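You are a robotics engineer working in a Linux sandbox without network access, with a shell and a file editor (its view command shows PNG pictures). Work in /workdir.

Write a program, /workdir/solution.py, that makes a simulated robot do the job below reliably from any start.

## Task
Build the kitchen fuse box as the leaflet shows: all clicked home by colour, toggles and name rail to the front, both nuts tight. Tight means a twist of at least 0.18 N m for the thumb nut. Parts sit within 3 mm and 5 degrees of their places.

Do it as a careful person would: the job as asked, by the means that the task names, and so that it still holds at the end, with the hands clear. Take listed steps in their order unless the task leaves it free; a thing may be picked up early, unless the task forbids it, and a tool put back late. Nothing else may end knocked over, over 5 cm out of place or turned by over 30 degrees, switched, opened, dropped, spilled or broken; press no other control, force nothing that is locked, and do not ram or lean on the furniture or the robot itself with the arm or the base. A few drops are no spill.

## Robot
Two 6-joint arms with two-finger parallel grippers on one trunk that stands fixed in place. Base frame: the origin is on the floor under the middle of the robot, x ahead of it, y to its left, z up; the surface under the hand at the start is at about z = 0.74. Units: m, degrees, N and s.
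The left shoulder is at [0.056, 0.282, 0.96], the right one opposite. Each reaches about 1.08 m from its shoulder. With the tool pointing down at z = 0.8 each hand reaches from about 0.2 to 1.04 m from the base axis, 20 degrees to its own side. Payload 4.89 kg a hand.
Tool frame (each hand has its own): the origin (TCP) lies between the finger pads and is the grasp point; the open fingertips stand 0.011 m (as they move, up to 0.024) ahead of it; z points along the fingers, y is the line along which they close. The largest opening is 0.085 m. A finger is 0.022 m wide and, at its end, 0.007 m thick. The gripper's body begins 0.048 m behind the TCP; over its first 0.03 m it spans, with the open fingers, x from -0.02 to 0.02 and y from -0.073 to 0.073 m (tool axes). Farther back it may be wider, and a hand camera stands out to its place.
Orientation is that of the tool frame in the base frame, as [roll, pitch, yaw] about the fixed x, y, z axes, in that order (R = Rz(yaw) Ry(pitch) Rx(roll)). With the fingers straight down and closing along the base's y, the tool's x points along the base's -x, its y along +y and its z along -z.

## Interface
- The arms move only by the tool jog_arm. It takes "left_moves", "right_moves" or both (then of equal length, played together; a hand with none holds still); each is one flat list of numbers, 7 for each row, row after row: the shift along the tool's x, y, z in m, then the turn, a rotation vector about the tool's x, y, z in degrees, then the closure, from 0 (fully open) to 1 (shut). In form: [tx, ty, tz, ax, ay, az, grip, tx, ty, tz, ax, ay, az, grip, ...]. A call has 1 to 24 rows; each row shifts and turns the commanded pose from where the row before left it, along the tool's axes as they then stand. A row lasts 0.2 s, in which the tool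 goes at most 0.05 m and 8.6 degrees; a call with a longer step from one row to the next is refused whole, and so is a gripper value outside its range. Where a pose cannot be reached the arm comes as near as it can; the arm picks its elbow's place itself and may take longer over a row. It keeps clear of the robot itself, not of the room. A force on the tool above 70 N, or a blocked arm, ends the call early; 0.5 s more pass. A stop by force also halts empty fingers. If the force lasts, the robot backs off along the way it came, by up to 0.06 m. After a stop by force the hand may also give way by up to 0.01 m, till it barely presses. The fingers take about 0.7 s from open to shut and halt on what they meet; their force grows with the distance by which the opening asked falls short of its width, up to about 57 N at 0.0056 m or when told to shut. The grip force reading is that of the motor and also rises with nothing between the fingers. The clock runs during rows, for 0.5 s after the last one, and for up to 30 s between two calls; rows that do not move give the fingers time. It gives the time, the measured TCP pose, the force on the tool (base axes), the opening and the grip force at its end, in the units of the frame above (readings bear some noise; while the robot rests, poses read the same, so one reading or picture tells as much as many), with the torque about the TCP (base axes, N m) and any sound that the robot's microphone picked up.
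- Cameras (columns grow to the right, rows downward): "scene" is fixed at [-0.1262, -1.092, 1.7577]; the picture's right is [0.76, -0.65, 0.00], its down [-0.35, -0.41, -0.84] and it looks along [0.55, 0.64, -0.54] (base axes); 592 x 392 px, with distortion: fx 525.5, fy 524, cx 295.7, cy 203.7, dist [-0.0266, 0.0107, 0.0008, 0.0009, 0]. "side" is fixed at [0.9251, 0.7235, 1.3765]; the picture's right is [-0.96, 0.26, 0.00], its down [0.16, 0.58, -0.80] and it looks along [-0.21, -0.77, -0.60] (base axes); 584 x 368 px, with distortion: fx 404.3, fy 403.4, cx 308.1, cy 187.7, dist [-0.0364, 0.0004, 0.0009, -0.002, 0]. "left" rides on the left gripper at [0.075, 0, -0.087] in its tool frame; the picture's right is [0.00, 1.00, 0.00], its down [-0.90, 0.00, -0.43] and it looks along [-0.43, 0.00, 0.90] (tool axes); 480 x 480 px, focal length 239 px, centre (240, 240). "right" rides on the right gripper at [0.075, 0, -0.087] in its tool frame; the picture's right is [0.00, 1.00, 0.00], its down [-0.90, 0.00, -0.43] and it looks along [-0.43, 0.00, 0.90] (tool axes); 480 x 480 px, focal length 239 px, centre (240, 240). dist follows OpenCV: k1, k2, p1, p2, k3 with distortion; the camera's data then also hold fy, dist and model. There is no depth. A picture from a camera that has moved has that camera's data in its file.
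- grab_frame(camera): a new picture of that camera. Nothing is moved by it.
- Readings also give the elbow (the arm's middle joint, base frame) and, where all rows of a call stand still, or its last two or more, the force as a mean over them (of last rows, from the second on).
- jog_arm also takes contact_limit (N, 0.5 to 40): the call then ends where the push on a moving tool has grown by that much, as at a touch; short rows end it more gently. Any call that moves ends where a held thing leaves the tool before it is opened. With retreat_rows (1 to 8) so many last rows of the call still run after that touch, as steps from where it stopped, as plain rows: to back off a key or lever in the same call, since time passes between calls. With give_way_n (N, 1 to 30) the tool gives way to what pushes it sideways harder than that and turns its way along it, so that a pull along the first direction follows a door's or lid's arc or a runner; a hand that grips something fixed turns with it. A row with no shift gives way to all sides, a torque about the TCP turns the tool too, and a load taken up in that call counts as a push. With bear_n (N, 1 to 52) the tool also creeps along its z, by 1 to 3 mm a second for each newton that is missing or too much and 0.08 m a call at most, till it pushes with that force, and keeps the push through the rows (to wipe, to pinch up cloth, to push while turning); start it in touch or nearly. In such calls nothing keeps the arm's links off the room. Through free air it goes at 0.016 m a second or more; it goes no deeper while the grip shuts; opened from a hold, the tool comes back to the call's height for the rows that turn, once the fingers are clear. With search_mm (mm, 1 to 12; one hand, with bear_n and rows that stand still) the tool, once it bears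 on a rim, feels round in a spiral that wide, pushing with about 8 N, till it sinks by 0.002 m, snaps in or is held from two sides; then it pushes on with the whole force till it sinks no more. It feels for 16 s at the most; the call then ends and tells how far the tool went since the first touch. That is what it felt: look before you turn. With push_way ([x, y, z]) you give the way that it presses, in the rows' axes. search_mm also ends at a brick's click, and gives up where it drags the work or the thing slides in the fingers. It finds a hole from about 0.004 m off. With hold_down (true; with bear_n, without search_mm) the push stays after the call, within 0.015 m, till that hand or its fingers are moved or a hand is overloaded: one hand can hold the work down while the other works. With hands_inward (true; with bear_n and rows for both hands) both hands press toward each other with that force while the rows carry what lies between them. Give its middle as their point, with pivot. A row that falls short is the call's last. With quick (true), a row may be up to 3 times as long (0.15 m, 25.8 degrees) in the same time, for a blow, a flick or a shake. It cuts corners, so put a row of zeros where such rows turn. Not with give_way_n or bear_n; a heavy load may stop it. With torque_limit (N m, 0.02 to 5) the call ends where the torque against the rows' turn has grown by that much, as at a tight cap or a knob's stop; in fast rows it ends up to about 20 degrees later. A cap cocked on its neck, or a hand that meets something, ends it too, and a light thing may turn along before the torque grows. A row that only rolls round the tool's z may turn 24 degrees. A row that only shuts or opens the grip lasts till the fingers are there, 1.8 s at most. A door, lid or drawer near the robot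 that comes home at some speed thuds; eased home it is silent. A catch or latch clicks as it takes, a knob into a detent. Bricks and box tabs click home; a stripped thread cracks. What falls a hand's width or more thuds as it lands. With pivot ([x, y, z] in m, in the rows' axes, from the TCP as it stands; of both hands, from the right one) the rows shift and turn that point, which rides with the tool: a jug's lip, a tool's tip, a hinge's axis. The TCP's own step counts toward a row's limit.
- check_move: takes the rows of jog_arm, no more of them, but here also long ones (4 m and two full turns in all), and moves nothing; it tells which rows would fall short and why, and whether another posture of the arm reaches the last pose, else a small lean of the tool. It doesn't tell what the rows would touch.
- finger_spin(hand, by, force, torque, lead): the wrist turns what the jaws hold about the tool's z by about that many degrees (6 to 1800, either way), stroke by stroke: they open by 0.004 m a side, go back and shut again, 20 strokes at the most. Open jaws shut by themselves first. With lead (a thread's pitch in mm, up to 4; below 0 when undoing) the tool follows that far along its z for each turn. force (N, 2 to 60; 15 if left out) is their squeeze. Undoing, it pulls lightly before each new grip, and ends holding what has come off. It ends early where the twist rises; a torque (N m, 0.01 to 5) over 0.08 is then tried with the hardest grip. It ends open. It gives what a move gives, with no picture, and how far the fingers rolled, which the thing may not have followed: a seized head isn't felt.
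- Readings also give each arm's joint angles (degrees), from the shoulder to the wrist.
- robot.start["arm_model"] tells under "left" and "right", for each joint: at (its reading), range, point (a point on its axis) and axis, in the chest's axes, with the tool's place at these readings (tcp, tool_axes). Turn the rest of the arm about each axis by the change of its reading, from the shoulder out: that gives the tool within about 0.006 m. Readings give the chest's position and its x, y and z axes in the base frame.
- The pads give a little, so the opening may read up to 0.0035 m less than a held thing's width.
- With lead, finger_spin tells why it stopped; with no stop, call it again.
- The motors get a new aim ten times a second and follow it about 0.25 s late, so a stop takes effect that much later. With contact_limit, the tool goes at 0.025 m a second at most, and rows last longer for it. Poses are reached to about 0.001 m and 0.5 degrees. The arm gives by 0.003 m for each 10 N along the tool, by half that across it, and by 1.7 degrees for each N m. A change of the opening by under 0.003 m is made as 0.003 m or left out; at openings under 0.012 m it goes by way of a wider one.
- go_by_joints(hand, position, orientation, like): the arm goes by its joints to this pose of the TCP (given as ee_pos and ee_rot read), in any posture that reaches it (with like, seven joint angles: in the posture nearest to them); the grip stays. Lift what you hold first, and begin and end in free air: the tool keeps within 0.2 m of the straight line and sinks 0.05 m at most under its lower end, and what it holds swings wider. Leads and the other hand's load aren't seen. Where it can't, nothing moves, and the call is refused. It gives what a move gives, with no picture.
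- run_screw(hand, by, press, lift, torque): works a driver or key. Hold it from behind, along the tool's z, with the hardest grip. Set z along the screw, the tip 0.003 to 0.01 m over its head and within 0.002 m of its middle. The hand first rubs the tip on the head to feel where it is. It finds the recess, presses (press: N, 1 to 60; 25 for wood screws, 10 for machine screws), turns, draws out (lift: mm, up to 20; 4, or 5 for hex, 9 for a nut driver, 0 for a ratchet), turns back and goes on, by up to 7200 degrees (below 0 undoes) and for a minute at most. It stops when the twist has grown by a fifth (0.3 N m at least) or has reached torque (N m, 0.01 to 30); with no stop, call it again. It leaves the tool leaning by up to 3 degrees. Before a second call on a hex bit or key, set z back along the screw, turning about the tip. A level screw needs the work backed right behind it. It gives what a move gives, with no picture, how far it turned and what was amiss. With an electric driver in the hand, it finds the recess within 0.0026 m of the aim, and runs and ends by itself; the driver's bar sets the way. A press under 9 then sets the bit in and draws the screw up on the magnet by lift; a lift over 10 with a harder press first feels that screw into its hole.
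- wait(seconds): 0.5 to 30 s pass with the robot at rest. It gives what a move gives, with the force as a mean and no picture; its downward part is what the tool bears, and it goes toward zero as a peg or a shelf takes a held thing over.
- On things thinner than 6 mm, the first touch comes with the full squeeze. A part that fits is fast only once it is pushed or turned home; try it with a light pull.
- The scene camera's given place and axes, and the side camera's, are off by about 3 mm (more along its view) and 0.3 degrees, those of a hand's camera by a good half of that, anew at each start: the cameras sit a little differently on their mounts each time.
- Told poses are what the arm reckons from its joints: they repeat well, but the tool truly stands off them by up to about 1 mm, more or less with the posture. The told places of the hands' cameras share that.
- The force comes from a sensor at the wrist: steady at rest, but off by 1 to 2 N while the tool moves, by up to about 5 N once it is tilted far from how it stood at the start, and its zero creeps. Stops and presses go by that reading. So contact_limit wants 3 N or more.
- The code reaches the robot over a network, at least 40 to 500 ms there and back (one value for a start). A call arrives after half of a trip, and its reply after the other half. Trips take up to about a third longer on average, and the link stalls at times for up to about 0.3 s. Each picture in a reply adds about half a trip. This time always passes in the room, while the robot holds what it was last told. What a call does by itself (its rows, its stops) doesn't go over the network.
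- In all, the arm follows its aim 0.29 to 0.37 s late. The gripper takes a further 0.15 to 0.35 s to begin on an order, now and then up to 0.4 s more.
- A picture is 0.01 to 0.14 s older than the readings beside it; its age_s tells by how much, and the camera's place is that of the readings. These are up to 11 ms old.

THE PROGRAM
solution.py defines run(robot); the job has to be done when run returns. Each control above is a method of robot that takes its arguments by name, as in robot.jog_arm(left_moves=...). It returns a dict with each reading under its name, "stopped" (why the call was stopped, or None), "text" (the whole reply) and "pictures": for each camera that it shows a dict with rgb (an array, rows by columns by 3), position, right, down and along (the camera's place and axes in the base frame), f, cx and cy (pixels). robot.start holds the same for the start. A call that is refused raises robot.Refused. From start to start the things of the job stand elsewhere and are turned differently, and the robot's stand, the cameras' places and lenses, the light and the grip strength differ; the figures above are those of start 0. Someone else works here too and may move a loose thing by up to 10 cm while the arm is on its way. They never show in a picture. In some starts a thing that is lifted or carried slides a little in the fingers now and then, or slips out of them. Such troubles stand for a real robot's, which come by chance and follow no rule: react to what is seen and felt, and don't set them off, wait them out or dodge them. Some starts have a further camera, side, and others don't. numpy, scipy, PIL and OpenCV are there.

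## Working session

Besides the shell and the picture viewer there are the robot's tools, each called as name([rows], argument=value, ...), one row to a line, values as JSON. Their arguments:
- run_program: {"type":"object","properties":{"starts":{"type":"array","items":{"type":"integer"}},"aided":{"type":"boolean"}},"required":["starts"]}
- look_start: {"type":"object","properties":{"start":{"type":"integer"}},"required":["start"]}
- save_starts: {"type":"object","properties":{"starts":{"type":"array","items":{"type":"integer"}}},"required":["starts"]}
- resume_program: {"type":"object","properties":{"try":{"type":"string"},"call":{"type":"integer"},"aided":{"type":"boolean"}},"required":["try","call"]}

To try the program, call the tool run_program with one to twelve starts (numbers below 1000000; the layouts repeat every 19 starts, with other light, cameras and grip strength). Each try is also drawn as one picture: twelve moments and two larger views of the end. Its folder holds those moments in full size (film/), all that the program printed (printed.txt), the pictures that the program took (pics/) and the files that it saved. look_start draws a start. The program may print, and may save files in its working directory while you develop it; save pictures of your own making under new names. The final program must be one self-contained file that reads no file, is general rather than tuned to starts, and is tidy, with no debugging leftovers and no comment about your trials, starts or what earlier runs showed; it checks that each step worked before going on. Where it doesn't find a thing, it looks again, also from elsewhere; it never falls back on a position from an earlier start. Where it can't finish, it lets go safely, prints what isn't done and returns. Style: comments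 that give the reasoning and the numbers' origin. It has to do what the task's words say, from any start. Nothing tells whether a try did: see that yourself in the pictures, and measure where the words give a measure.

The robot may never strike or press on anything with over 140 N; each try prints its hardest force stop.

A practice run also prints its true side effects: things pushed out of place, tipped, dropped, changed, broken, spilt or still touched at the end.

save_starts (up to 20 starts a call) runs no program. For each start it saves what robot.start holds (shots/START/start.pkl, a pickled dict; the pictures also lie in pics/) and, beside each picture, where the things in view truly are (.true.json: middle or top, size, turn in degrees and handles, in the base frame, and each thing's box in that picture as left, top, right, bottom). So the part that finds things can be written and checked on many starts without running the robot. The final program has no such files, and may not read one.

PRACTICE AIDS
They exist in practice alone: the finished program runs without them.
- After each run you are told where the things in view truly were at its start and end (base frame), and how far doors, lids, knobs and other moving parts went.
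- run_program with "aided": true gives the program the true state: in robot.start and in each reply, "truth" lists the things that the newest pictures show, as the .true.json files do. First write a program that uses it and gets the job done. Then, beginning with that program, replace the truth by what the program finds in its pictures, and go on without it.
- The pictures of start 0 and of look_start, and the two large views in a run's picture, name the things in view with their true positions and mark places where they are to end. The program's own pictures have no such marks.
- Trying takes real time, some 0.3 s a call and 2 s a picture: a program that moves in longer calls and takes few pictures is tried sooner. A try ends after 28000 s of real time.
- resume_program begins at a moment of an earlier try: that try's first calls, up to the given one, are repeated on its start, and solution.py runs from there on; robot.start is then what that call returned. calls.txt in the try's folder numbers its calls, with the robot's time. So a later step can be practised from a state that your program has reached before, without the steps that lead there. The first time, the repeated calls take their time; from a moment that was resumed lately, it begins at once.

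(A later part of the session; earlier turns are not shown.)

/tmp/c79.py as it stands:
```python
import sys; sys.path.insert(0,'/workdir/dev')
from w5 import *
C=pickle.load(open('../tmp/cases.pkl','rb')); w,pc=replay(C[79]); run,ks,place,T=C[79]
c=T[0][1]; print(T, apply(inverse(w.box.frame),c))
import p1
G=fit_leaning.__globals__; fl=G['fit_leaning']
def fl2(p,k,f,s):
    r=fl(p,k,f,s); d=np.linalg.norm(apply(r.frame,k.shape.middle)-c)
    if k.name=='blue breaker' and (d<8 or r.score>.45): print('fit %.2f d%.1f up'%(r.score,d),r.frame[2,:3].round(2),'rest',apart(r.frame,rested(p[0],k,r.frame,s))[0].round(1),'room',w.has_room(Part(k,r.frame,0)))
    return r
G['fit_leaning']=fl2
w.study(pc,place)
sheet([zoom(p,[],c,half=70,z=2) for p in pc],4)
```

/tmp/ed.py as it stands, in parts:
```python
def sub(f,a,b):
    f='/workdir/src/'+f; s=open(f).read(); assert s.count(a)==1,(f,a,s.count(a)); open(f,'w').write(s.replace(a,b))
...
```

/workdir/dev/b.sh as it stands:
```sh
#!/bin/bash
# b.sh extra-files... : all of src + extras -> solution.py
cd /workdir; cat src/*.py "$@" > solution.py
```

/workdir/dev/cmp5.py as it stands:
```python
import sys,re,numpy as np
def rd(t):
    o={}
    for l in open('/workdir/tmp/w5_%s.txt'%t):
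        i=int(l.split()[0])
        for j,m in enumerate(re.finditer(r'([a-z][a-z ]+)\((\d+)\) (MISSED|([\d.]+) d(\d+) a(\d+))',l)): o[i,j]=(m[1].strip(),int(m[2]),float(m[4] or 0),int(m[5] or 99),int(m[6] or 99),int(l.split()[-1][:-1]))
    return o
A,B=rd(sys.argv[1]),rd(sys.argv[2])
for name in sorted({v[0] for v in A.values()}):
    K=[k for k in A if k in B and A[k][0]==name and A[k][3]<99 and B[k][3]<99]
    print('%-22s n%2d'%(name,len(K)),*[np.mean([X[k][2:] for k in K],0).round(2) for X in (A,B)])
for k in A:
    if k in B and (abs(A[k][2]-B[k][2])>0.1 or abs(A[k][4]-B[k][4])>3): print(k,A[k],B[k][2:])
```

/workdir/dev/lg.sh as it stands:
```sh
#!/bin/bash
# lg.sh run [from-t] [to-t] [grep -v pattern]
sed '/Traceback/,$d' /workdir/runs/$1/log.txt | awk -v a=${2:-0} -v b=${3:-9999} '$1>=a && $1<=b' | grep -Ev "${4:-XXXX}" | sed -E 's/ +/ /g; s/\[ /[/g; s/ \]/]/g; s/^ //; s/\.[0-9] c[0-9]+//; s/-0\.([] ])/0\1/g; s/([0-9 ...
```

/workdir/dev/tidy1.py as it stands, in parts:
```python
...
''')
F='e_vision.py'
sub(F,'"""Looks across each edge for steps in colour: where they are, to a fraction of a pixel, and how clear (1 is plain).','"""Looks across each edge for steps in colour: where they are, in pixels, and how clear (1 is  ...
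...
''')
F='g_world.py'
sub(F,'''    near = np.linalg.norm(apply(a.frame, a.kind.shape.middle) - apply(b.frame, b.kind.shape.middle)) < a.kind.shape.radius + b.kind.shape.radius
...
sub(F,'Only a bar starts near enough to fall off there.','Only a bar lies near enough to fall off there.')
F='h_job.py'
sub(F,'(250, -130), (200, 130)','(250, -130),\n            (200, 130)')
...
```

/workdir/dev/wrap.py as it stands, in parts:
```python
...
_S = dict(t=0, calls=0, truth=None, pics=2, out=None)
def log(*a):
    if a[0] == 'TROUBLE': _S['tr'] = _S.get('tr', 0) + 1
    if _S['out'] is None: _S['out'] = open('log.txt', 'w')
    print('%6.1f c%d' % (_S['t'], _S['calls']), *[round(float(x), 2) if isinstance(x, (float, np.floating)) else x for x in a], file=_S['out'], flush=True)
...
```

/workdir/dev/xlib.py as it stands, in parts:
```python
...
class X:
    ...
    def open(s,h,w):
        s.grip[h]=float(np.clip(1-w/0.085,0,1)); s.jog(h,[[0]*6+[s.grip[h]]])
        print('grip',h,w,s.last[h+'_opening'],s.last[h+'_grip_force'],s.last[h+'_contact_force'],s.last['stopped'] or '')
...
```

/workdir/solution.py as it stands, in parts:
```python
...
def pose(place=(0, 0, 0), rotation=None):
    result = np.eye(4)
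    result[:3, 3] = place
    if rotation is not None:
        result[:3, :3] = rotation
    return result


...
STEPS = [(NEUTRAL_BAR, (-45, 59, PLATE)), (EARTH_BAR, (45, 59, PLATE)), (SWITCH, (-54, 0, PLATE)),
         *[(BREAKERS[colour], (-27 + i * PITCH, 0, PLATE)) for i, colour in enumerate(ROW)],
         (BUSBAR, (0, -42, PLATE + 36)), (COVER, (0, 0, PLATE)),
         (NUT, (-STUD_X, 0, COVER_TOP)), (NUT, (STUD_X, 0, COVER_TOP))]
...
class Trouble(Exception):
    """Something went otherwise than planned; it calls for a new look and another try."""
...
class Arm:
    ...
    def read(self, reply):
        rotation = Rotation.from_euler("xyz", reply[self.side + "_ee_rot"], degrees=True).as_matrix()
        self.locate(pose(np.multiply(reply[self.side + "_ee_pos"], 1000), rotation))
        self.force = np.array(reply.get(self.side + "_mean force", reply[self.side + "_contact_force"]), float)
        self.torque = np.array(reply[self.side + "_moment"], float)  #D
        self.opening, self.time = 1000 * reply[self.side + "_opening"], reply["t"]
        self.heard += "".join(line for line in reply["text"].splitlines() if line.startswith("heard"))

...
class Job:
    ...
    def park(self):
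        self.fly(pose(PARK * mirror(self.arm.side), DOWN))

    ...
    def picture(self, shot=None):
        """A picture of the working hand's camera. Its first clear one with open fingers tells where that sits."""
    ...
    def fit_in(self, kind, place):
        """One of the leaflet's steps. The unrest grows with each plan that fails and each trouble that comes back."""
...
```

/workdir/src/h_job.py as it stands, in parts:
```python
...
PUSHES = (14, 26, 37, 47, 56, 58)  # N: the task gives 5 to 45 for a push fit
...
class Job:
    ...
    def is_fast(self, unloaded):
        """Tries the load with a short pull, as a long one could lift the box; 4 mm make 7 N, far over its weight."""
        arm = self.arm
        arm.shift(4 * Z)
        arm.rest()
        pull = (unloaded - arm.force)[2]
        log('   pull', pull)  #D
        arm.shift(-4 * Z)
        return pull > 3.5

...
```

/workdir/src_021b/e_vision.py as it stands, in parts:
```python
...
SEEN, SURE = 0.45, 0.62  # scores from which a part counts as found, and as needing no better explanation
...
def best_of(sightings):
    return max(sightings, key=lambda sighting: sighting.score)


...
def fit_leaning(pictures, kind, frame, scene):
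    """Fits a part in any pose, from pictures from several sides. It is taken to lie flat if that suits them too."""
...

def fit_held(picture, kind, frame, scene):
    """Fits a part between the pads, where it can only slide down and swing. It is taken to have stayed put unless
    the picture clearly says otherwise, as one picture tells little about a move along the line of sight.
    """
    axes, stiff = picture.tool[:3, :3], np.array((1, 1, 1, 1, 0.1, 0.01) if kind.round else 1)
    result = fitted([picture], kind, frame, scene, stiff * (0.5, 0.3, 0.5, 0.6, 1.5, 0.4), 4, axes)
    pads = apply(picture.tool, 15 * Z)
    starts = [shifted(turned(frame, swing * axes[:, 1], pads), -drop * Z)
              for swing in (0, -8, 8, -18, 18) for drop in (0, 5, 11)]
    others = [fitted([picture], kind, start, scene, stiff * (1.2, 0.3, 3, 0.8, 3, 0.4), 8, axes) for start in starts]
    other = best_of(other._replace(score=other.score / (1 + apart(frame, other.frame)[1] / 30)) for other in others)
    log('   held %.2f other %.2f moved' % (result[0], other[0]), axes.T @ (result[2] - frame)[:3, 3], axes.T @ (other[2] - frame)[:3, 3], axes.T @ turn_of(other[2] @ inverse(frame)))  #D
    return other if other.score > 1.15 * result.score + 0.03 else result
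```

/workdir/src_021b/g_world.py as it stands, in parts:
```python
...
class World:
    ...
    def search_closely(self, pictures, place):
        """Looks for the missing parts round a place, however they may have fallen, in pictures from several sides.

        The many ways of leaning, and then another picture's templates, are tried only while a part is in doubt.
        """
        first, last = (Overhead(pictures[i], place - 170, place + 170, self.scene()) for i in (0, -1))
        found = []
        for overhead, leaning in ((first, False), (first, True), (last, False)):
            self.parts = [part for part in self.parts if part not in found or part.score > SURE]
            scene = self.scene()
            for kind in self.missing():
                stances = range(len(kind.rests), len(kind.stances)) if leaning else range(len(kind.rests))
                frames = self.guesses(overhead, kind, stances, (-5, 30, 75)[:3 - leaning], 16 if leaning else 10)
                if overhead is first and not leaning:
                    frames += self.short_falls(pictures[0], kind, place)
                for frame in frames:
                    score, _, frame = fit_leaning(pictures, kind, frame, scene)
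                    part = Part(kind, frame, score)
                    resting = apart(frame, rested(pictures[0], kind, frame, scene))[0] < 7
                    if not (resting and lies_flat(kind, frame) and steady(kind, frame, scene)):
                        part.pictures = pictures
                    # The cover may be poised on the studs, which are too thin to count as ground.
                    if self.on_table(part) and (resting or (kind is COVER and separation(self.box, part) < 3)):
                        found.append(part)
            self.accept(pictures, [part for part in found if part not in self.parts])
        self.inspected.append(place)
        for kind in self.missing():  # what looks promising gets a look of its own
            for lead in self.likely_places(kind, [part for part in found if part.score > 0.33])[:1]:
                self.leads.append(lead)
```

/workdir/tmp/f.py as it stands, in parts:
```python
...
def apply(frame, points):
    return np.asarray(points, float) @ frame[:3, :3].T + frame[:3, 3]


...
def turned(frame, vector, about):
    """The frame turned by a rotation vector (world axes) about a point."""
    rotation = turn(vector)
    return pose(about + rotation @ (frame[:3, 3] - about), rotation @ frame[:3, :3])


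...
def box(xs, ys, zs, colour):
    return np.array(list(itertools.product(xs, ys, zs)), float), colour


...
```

View /workdir/tmp/v.png

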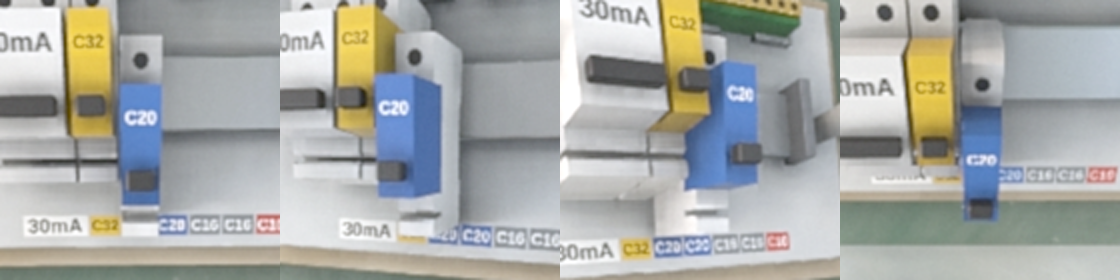

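```bash
cd /workdir/dev; export OMP_NUM_THREADS=1 OPENBLAS_NUM_THREADS=1; cat > /tmp/ed3.py <<'E'
import sys; sys.path.insert(0,'/workdir/dev')
from ed import *
sub('g_world.py','''                for frame in frames:
                    score, _, frame = fit_leaning(pictures, kind, frame, scene)
                    part = Part''','''                for score, _, frame in fit_all(pictures, kind, frames, scene):
                    part = Part''')
sub('e_vision.py','''def fit_held(''','''def fit_all(pictures, kind, frames, scene):
    """The same from several poses. A slight tilt, as on a rail, is easily missed, so a doubtful best tries some."""
    sightings = [fit_leaning(pictures, kind, frame, scene) for frame in frames]
    if sightings and 0.3 < best_of(sightings).score < SURE:
        frame = best_of(sightings).frame
        starts = [turned(frame, 7 * way, apply(frame, kind.centre)) for way in (X, -X, Y, -Y)]
        sightings += [fit_leaning(pictures, kind, start, scene) for start in starts]
    return sightings


def fit_held(''')
E
python /tmp/ed3.py; grep -n "^SEEN\|^SURE\|SEEN, SURE" ../src/*.py; time python /tmp/c79.py 2>&1 | tail -20; cat reg5.sh
```

```text
../src/e_vision.py:7:SEEN, SURE = 0.45, 0.62  # scores from which a part counts as found, and as needing no better explanation
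[('blue breaker', array([682.,  58., 818.]), 7)] [ -7.8 -23.9  66.7]
fit 0.40 d1.7 up [0. 0. 1.] rest 0.1 room True
fit 0.64 d0.4 up [-0.   0.1  1. ] rest 1.1 room True
fit 0.64 d0.4 up [-0.   0.1  1. ] rest 1.1 room True
fit 0.40 d1.7 up [0. 0. 1.] rest 0.1 room True
fit 0.64 d0.4 up [-0.   0.1  1. ] rest 1.1 room True
#!/bin/bash
# reg5.sh tag : all inspect replays -> tmp/w5_tag.txt
cd /workdir/dev; export OMP_NUM_THREADS=1 OPENBLAS_NUM_THREADS=1
python w5.py mod 2 0 > ../tmp/w5a.tmp & python w5.py mod 2 1 > ../tmp/w5b.tmp; wait; sort -n ../tmp/w5a.tmp ../tmp/w5b.tmp > ../tmp/w5_$1.txt
real	1m37.470s
user	1m26.722s
sys	0m10.650s
```

```bash
cd /workdir; cat > dev/e13.py <<'E'

# ---- experiment: a trouble right after a part is fast (a), or just before it is pushed home (b)
_RCD = [[646,-197],[685,-136],[605,-250],[705,-250],[661,-361],[844,134],[521,-296],[780,-95],[596,-113],[747,-269],[602,-145],[506,-33],[755,-150],[755,-200],[879,-266],[736,-318],[513,19],[664,-177],[818,-250]]
_D = dict(fault='', strokes=0)
_press, _stroke = Job.press, Job.stroke
def _press2(self, forces, unloaded):
    f = _D['fault']
    if f == 'b' and forces in (PUSHES, (8,)): _D['fault'] = ''; self.arm.load = None; raise Trouble('injected b')
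    _press(self, forces, unloaded)
    if f == 'a' and forces is PUSHES: _D['fault'] = ''; self.arm.load = None; raise Trouble('injected a')
def _stroke2(self):
    _D['strokes'] += 1
    if _D['strokes'] == 6 and _D['fault'] == 'a': _D['fault'] = ''; raise Trouble('injected t')
    return _stroke(self)
Job.press, Job.stroke = _press2, _stroke2
def _build(self):
    c = [np.array(t['centre'][:2]) * 1000 for t in self.robot.start['truth'] if t['name'] == 'earth leakage switch']
    L = int(np.linalg.norm(np.array(_RCD) - c[0], axis=1).argmin()) if c else 0
    log('LAYOUT', L)
    for self.arm in self.arms:
        self.picture(self.robot.start["pictures"][self.arm.side])
        if self.arm is self.arms[0]: self.park()
    _S['built'] = []
    for i, fault in {13: [(10, ''), (11, 'a')], 12: [(10, ''), (11, 'b')], 2: [(0, 'a'), (2, 'a'), (3, 'b')], 3: [(2, 'b'), (3, 'a'), (1, 'b')]}[L]:
        kind, place = STEPS[i]; log('STEP', kind.name); _D['fault'] = fault
        self.fit_in(kind, pose(place)); self.done += 1; _S['built'] = _S['built'] + [i]
Job.build = _build
_LIMIT = 420
E
dev/b.sh dev/wrap.py dev/e13.py; python -c "import ast;ast.parse(open('solution.py').read())"; (nohup dev/reg5.sh c14 >/dev/null 2>&1 &)
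```

```text
(no output)
```

run_program(starts=[336,335,344,345], aided=true)

```text
start 336: the program ran to its end; ended at 240 s after 88 calls; force stops 0; side effects: none; picture: runs/023_start336/film.png
truly, at the start (base frame, m): fuse box cover middle [0.895, 0.277, 0.787], turned -90.0 degrees; earth leakage switch middle [0.755, -0.2, 0.787], turned -90.0 degrees; hob breaker middle [0.885, -0.33, 0.787], turned -90.0 degrees; appliance breaker middle [0.755, -0.27, 0.787], turned -90.0 degrees; appliance breaker middle [0.885, -0.19, 0.787], turned -90.0 degrees; socket breaker middle [0.755, -0.375, 0.787], turned -90.0 degrees; socket breaker middle [0.885, -0.26, 0.787], turned -90.0 degrees; light breaker middle [0.755, -0.322, 0.787], turned -90.0 degrees; neutral bar middle [0.957, -0.032, 0.758], turned 19.0 degrees; earth bar middle [0.952, 0.091, 0.758], turned 87.0 degrees; comb busbar middle [0.726, 0.315, 0.774], turned -90.0 degrees; thumb nut middle [0.705, 0.19, 0.758], turned -90.0 degrees; thumb nut middle [0.765, 0.174, 0.758], turned -74.0 degrees
truly, at the end (base frame, m): fuse box cover middle [0.806, -0.001, 0.814], turned -90.0 degrees; earth leakage switch middle [0.755, -0.2, 0.787], turned -90.0 degrees; hob breaker middle [0.885, -0.33, 0.787], turned -90.0 degrees; appliance breaker middle [0.755, -0.27, 0.787], turned -90.0 degrees; appliance breaker middle [0.885, -0.19, 0.787], turned -90.0 degrees; socket breaker middle [0.755, -0.375, 0.787], turned -90.0 degrees; socket breaker middle [0.885, -0.26, 0.787], turned -90.0 degrees; light breaker middle [0.755, -0.322, 0.787], turned -90.0 degrees; neutral bar middle [0.957, -0.032, 0.758], turned 19.0 degrees; earth bar middle [0.952, 0.091, 0.758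], turned 87.0 degrees; comb busbar middle [0.726, 0.315, 0.774], turned -90.0 degrees; thumb nut middle [0.705, 0.19, 0.758], turned -90.0 degrees; thumb nut middle [0.805, 0.1, 0.845], turned -83.0 degrees
Trying again: injected t
The fuse box is built.

start 335: the program ran to its end; ended at 297 s after 122 calls; force stops 0; side effects: none; picture: runs/023_start335/film.png
truly, at the start (base frame, m): fuse box cover middle [0.895, 0.327, 0.787], turned -90.0 degrees; earth leakage switch middle [0.755, -0.15, 0.787], turned -90.0 degrees; hob breaker middle [0.885, -0.28, 0.787], turned -90.0 degrees; appliance breaker middle [0.755, -0.22, 0.787], turned -90.0 degrees; appliance breaker middle [0.885, -0.14, 0.787], turned -90.0 degrees; socket breaker middle [0.755, -0.325, 0.787], turned -90.0 degrees; socket breaker middle [0.885, -0.21, 0.787], turned -90.0 degrees; light breaker middle [0.755, -0.272, 0.787], turned -90.0 degrees; neutral bar middle [0.962, 0.016, 0.758], turned -176.0 degrees; earth bar middle [0.681, 0.134, 0.758], turned 71.0 degrees; comb busbar middle [0.726, 0.365, 0.774], turned -90.0 degrees; thumb nut middle [0.705, 0.24, 0.758], turned -90.0 degrees; thumb nut middle [0.776, 0.242, 0.758], turned -16.0 degrees; fuse box base middle [0.805, 0.05, 0.8], turned -90.0 degrees; wiring board middle [0.835, 0.05, 0.756], turned -90.0 degrees
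truly, at the end (base frame, m): fuse box cover middle [0.806, 0.048, 0.814], turned -90.0 degrees; earth leakage switch middle [0.755, -0.15, 0.787], turned -90.0 degrees; hob breaker middle [0.885, -0.28, 0.787], turned -90.0 degrees; appliance breaker middle [0.755, -0.22, 0.787], turned -90.0 degrees; appliance breaker middle [0.885, -0.14, 0.787], turned -90.0 degrees; socket breaker middle [0.755, -0.325, 0.787], turned -90.0 degrees; socket breaker middle [0.885, -0.21, 0.787], turned -90.0 degrees; light breaker middle [0.755, -0.272, 0.787], turned -90.0 degrees; neutral bar middle [0.962, 0.016, 0.758], turned -176.0 degrees; earth bar middle [0.681, 0.134, 0.758], turned 71.0 degrees; comb busbar middle [0.726, 0.365, 0.774], turned -90.0 degrees; thumb nut middle [0.705, 0.24, 0.758], turned -90.0 degrees; thumb nut middle [0.806, 0.15, 0.845], turned -19.0 degrees
Trying again: the cover has left the fingers
Trying again: injected b
The fuse box is built.

start 344: the program ran to its end; ended at 372 s after 154 calls; force stops 0; side effects: none; picture: runs/023_start344/film.png
truly, at the start (base frame, m): fuse box cover middle [0.745, 0.227, 0.787], turned -90.0 degrees; earth leakage switch middle [0.605, -0.25, 0.787], turned -90.0 degrees; hob breaker middle [0.735, -0.38, 0.787], turned -90.0 degrees; appliance breaker middle [0.605, -0.32, 0.787], turned -90.0 degrees; appliance breaker middle [0.735, -0.24, 0.787], turned -90.0 degrees; socket breaker middle [0.605, -0.425, 0.787], turned -90.0 degrees; socket breaker middle [0.735, -0.31, 0.787], turned -90.0 degrees; light breaker middle [0.605, -0.372, 0.787], turned -90.0 degrees; neutral bar middle [0.81, -0.11, 0.762], turned -96.0 degrees; earth bar middle [0.798, 0.071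, 0.758], turned -13.0 degrees; comb busbar middle [0.576, 0.265, 0.774], turned -90.0 degrees; thumb nut middle [0.555, 0.14, 0.758], turned -90.0 degrees; thumb nut middle [0.615, 0.14, 0.758], turned -90.0 degrees; fuse box base middle [0.655, -0.05, 0.8], turned -90.0 degrees; wiring board middle [0.685, -0.05, 0.756], turned -90.0 degrees
truly, at the end (base frame, m): fuse box cover middle [0.745, 0.227, 0.787], turned -90.0 degrees; earth leakage switch middle [0.656, 0.004, 0.814], turned -90.0 degrees; hob breaker middle [0.656, -0.023, 0.814], turned -90.0 degrees; appliance breaker middle [0.605, -0.32, 0.787], turned -90.0 degrees; appliance breaker middle [0.735, -0.24, 0.787], turned -90.0 degrees; socket breaker middle [0.605, -0.425, 0.787], turned -90.0 degrees; socket breaker middle [0.735, -0.31, 0.787], turned -90.0 degrees; light breaker middle [0.605, -0.372, 0.787], turned -90.0 degrees; neutral bar middle [0.715, -0.005, 0.788], turned -90.0 degrees; earth bar middle [0.798, 0.071, 0.758], turned -13.0 degrees; comb busbar middle [0.576, 0.265, 0.774], turned -90.0 degrees; thumb nut middle [0.555, 0.14, 0.758], turned -90.0 degrees; thumb nut middle [0.615, 0.14, 0.758], turned -90.0 degrees
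Trying again: injected a
Trying again: injected a
Trying again: injected b
The fuse box is built.

start 345: the program ran to its end; ended at 432 s after 174 calls; force stops 0; side effects: fb earth is still touched; picture: runs/023_start345/film.png
truly, at the start (base frame, m): fuse box cover middle [0.845, 0.227, 0.787], turned -90.0 degrees; earth leakage switch middle [0.705, -0.25, 0.787], turned -90.0 degrees; hob breaker middle [0.835, -0.38, 0.787], turned -90.0 degrees; appliance breaker middle [0.705, -0.32, 0.787], turned -90.0 degrees; appliance breaker middle [0.835, -0.24, 0.787], turned -90.0 degrees; socket breaker middle [0.705, -0.425, 0.787], turned -90.0 degrees; socket breaker middle [0.835, -0.31, 0.787], turned -90.0 degrees; light breaker middle [0.705, -0.372, 0.787], turned -90.0 degrees; neutral bar middle [0.945, -0.126, 0.758], turned 97.0 degrees; earth bar middle [0.906, 0.055, 0.758], turned 92.0 degrees; comb busbar middle [0.676, 0.265, 0.774], turned -90.0 degrees; thumb nut middle [0.655, 0.14, 0.758], turned -90.0 degrees; thumb nut middle [0.731, 0.136, 0.758], turned -122.0 degrees; fuse box base middle [0.755, -0.05, 0.8], turned -90.0 degrees
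truly, at the end (base frame, m): fuse box cover middle [0.845, 0.227, 0.787], turned -90.0 degrees; earth leakage switch middle [0.755, 0.004, 0.814], turned -90.0 degrees; hob breaker middle [0.755, -0.023, 0.814], turned -90.0 degrees; appliance breaker middle [0.705, -0.32, 0.787], turned -90.0 degrees; appliance breaker middle [0.835, -0.24, 0.787], turned -90.0 degrees; socket breaker middle [0.705, -0.425, 0.787], turned -90.0 degrees; socket breaker middle [0.835, -0.31, 0.787], turned -90.0 degrees; light breaker middle [0.705, -0.372, 0.787], turned -90.0 degrees; neutral bar middle [0.945, -0.126, 0.758], turned 97.0 degrees; earth bar middle [0.814, -0.095, 0.789], turned -91.0 degrees; comb busbar middle [0.676, 0.265, 0.774], turned -90.0 degrees; thumb nut middle [0.655, 0.14, 0.758], turned -90.0 degrees; thumb nut middle [0.731, 0.136, 0.758], turned -122.0 degrees; fuse box base middle [0.755, -0.05, 0.8], turned -90.0 degrees; wiring board middle [0.785, -0.05, 0.756], turned -90.0 degrees; fuse box leaflet middle [1.095, -0.031, 0.873], turned -90.0 degrees
Trying again: injected b
Trying again: injected a
Trying again: injected b
dev limit
```

```bash
cd /workdir; for s in 336 335 344 345; do echo == $s; dev/lg.sh 023_start$s 0 999 | grep -E "STEP|TROUBLE|pull|weight|found .*(bar|switch|yellow|nut)|LIMIT" | awk '$1>45' | cut -c1-90; done; cd dev; python cmp5.py c13 c14; grep -E "BAD|MISSED|EXTRA|LOST" ../tmp/w5_c14.txt | cut -c1-170; wc -l ../tmp/w5_c14.txt
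```

```text
== 336
63 STEP thumb nut
74 weight thumb nut [-0.2 0.9 -1.7]
144 TROUBLE injected t
154 found thumb nut 0.6 [-97.8 -0.16 95.5] up [0 0 1]
178 pull 7.71
== 335
82 weight cover [0.5 0.1 -3]
104 STEP thumb nut
115 weight thumb nut [-0.2 0.2 -1.6]
135 TROUBLE injected b
147 found thumb nut 0.7 [-101.03 0.36 101.0] up [0.01 0.02 1]
172 pull 0.6
176 weight thumb nut [-0.1 0 -1]
== 344
66 TROUBLE injected a
80 found neutral bar 0.5 [-44.64 59.67 37.4] up [0 0 1]
80 found neutral bar 0.5 [-44.64 59.67 37.4] up [0 0 1]
80 found neutral bar 0.5 [-44.65 59.67 37.4] up [0 0 1]
123 pull 7.9
135 STEP earth leakage switch
148 weight earth leakage switch [0 0 -2.2]
177 TROUBLE injected a
190 found earth leakage switch 0.7 [-53.64 1.17 62.5] up [0 0 1]
235 pull 5.73
248 STEP yellow breaker
259 weight yellow breaker [-0.3 0.5 -1.2]
280 TROUBLE injected b
293 found yellow breaker 0.7 [-26.46 1.58 62.9] up [0 0 1]
336 pull 1.43
339 weight yellow breaker [0.2 0.3 -1.4]
== 345
61 TROUBLE injected b
74 found earth leakage switch 0.7 [-54.07 0.94 62.5] up [0 0 1]
118 pull 2.36
121 weight earth leakage switch [-0.4 0.2 -2.6]
149 STEP yellow breaker
161 weight yellow breaker [-0.2 -0.2 -1.6]
189 TROUBLE injected a
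202 found yellow breaker 0.7 [-27 0.63 62.2] up [0 0 1]
244 pull 9.04
256 STEP earth bar
268 weight earth bar [0.6 -0.1 -0.9]
296 weight earth bar [0.4 -0.2 -0.9]
320 weight earth bar [0 -0.2 -1.2]
344 TROUBLE injected b
358 found earth bar 0.5 [44.7 59.45 38.9] up [0 0 1]
358 found earth bar 0.5 [44.7 59.45 38.9] up [0 0 1]
358 found earth bar 0.5 [44.7 59.45 38.9] up [0 0 1]
400 pull 1.33
403 weight earth bar [-0.4 0.3 -1.3]
432 LIMIT
blue breaker           n13 [ 0.72  1.15  0.   50.62] [ 0.72  1.15  0.   48.  ]
busbar                 n16 [ 0.68  1.31  1.5  55.94] [ 0.68  1.31  1.5  48.5 ]
cover                  n 7 [ 0.8   2.14  0.71 22.14] [ 0.8   2.14  0.71 30.86]
earth bar              n 9 [ 0.67  2.22 10.33 21.33] [ 0.67  2.22 10.33 17.78]
earth leakage switch   n17 [ 0.79  1.29  0.   24.18] [ 0.79  1.29  0.   20.88]
grey breaker           n 5 [ 0.75  0.8   0.   23.4 ] [ 0.75  0.8   0.   20.6 ]
neutral bar            n 8 [ 0.66  1.75  0.62 22.75] [ 0.66  1.75  0.62 22.25]
red breaker            n 6 [ 0.67  1.17  0.17 67.5 ] [ 0.67  1.17  0.17 56.83]
thumb nut              n15 [0.68 1.73 0.   9.  ] [ 0.68  1.73  0.   12.33]
yellow breaker         n 9 [ 0.71  1.11  0.22 71.56] [ 0.71  1.11  0.22 65.44]
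(79, 0) ('blue breaker', 7, 0.0, 99, 99, 110) (0.64, 0, 0, 89)
2 228 19  cover(5) 0.81 d2 a1 L;  ['LOST thumb nut', 'LOST thumb nut'] 31s
29 240 12  yellow breaker(90) 0.67 d1 a0; ['EXTRA grey breaker', 'EXTRA blue breaker', 'EXTRA red breaker'] ['LOST grey breaker', 'LOST grey breaker', 'LOST red breaker',
30 240 16  grey breaker(90) MISSED   53s
33 241 17  yellow breaker(67) 0.63 d1 a2 L; ['EXTRA blue breaker'] ['LOST grey breaker', 'LOST red breaker', 'LOST blue breaker'] 193s
34 241 21  blue breaker(70) 0.60 d1 a0 L; grey breaker(90) MISSED red breaker(66) 0.55 d1 a1 L;   194s
39 244 21  cover(6) 0.79 d3 a1 L;  ['LOST thumb nut'] 31s
46 246 30  earth bar(90) 0.87 d6 a90 BAD;   7s
53 304 24  earth bar(0) 0.63 d2 a0; ['EXTRA earth leakage switch'] ['LOST earth leakage switch'] 14s
89 316 67  busbar(132) 0.65 d3 a8 L BAD;   48s
103 320 53  thumb nut(90) MISSED   21s
104 ../tmp/w5_c14.txt
```

```bash
cd /workdir; python - <<'E'
import sys; sys.path.insert(0,'dev')
from ed import *
sub('h_job.py','return pull > 3.5','return pull > 4')
sub('h_job.py','"""Tries the load with a short pull, as a long one could lift the box; 4 mm make 7 N, far over its weight."""','"""Tries the load with a short pull, as a long one could lift the box. 4 mm make 7 N; a part weighs under 3."""')
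E
rm -rf src_021b; cp -r src src_024; dev/final.sh tmp/solution_024.py; python dev/lint.py tmp/solution_024.py; dev/b.sh dev/wrap.py
```

```text
unused def run 2318
2327 lines; longest 120 ; over 140: 0 ; over 120: 0
comment? 1293 """The same from several poses. A slight tilt, as on a rail, is easily missed, so a doubtful best tries some."""
```

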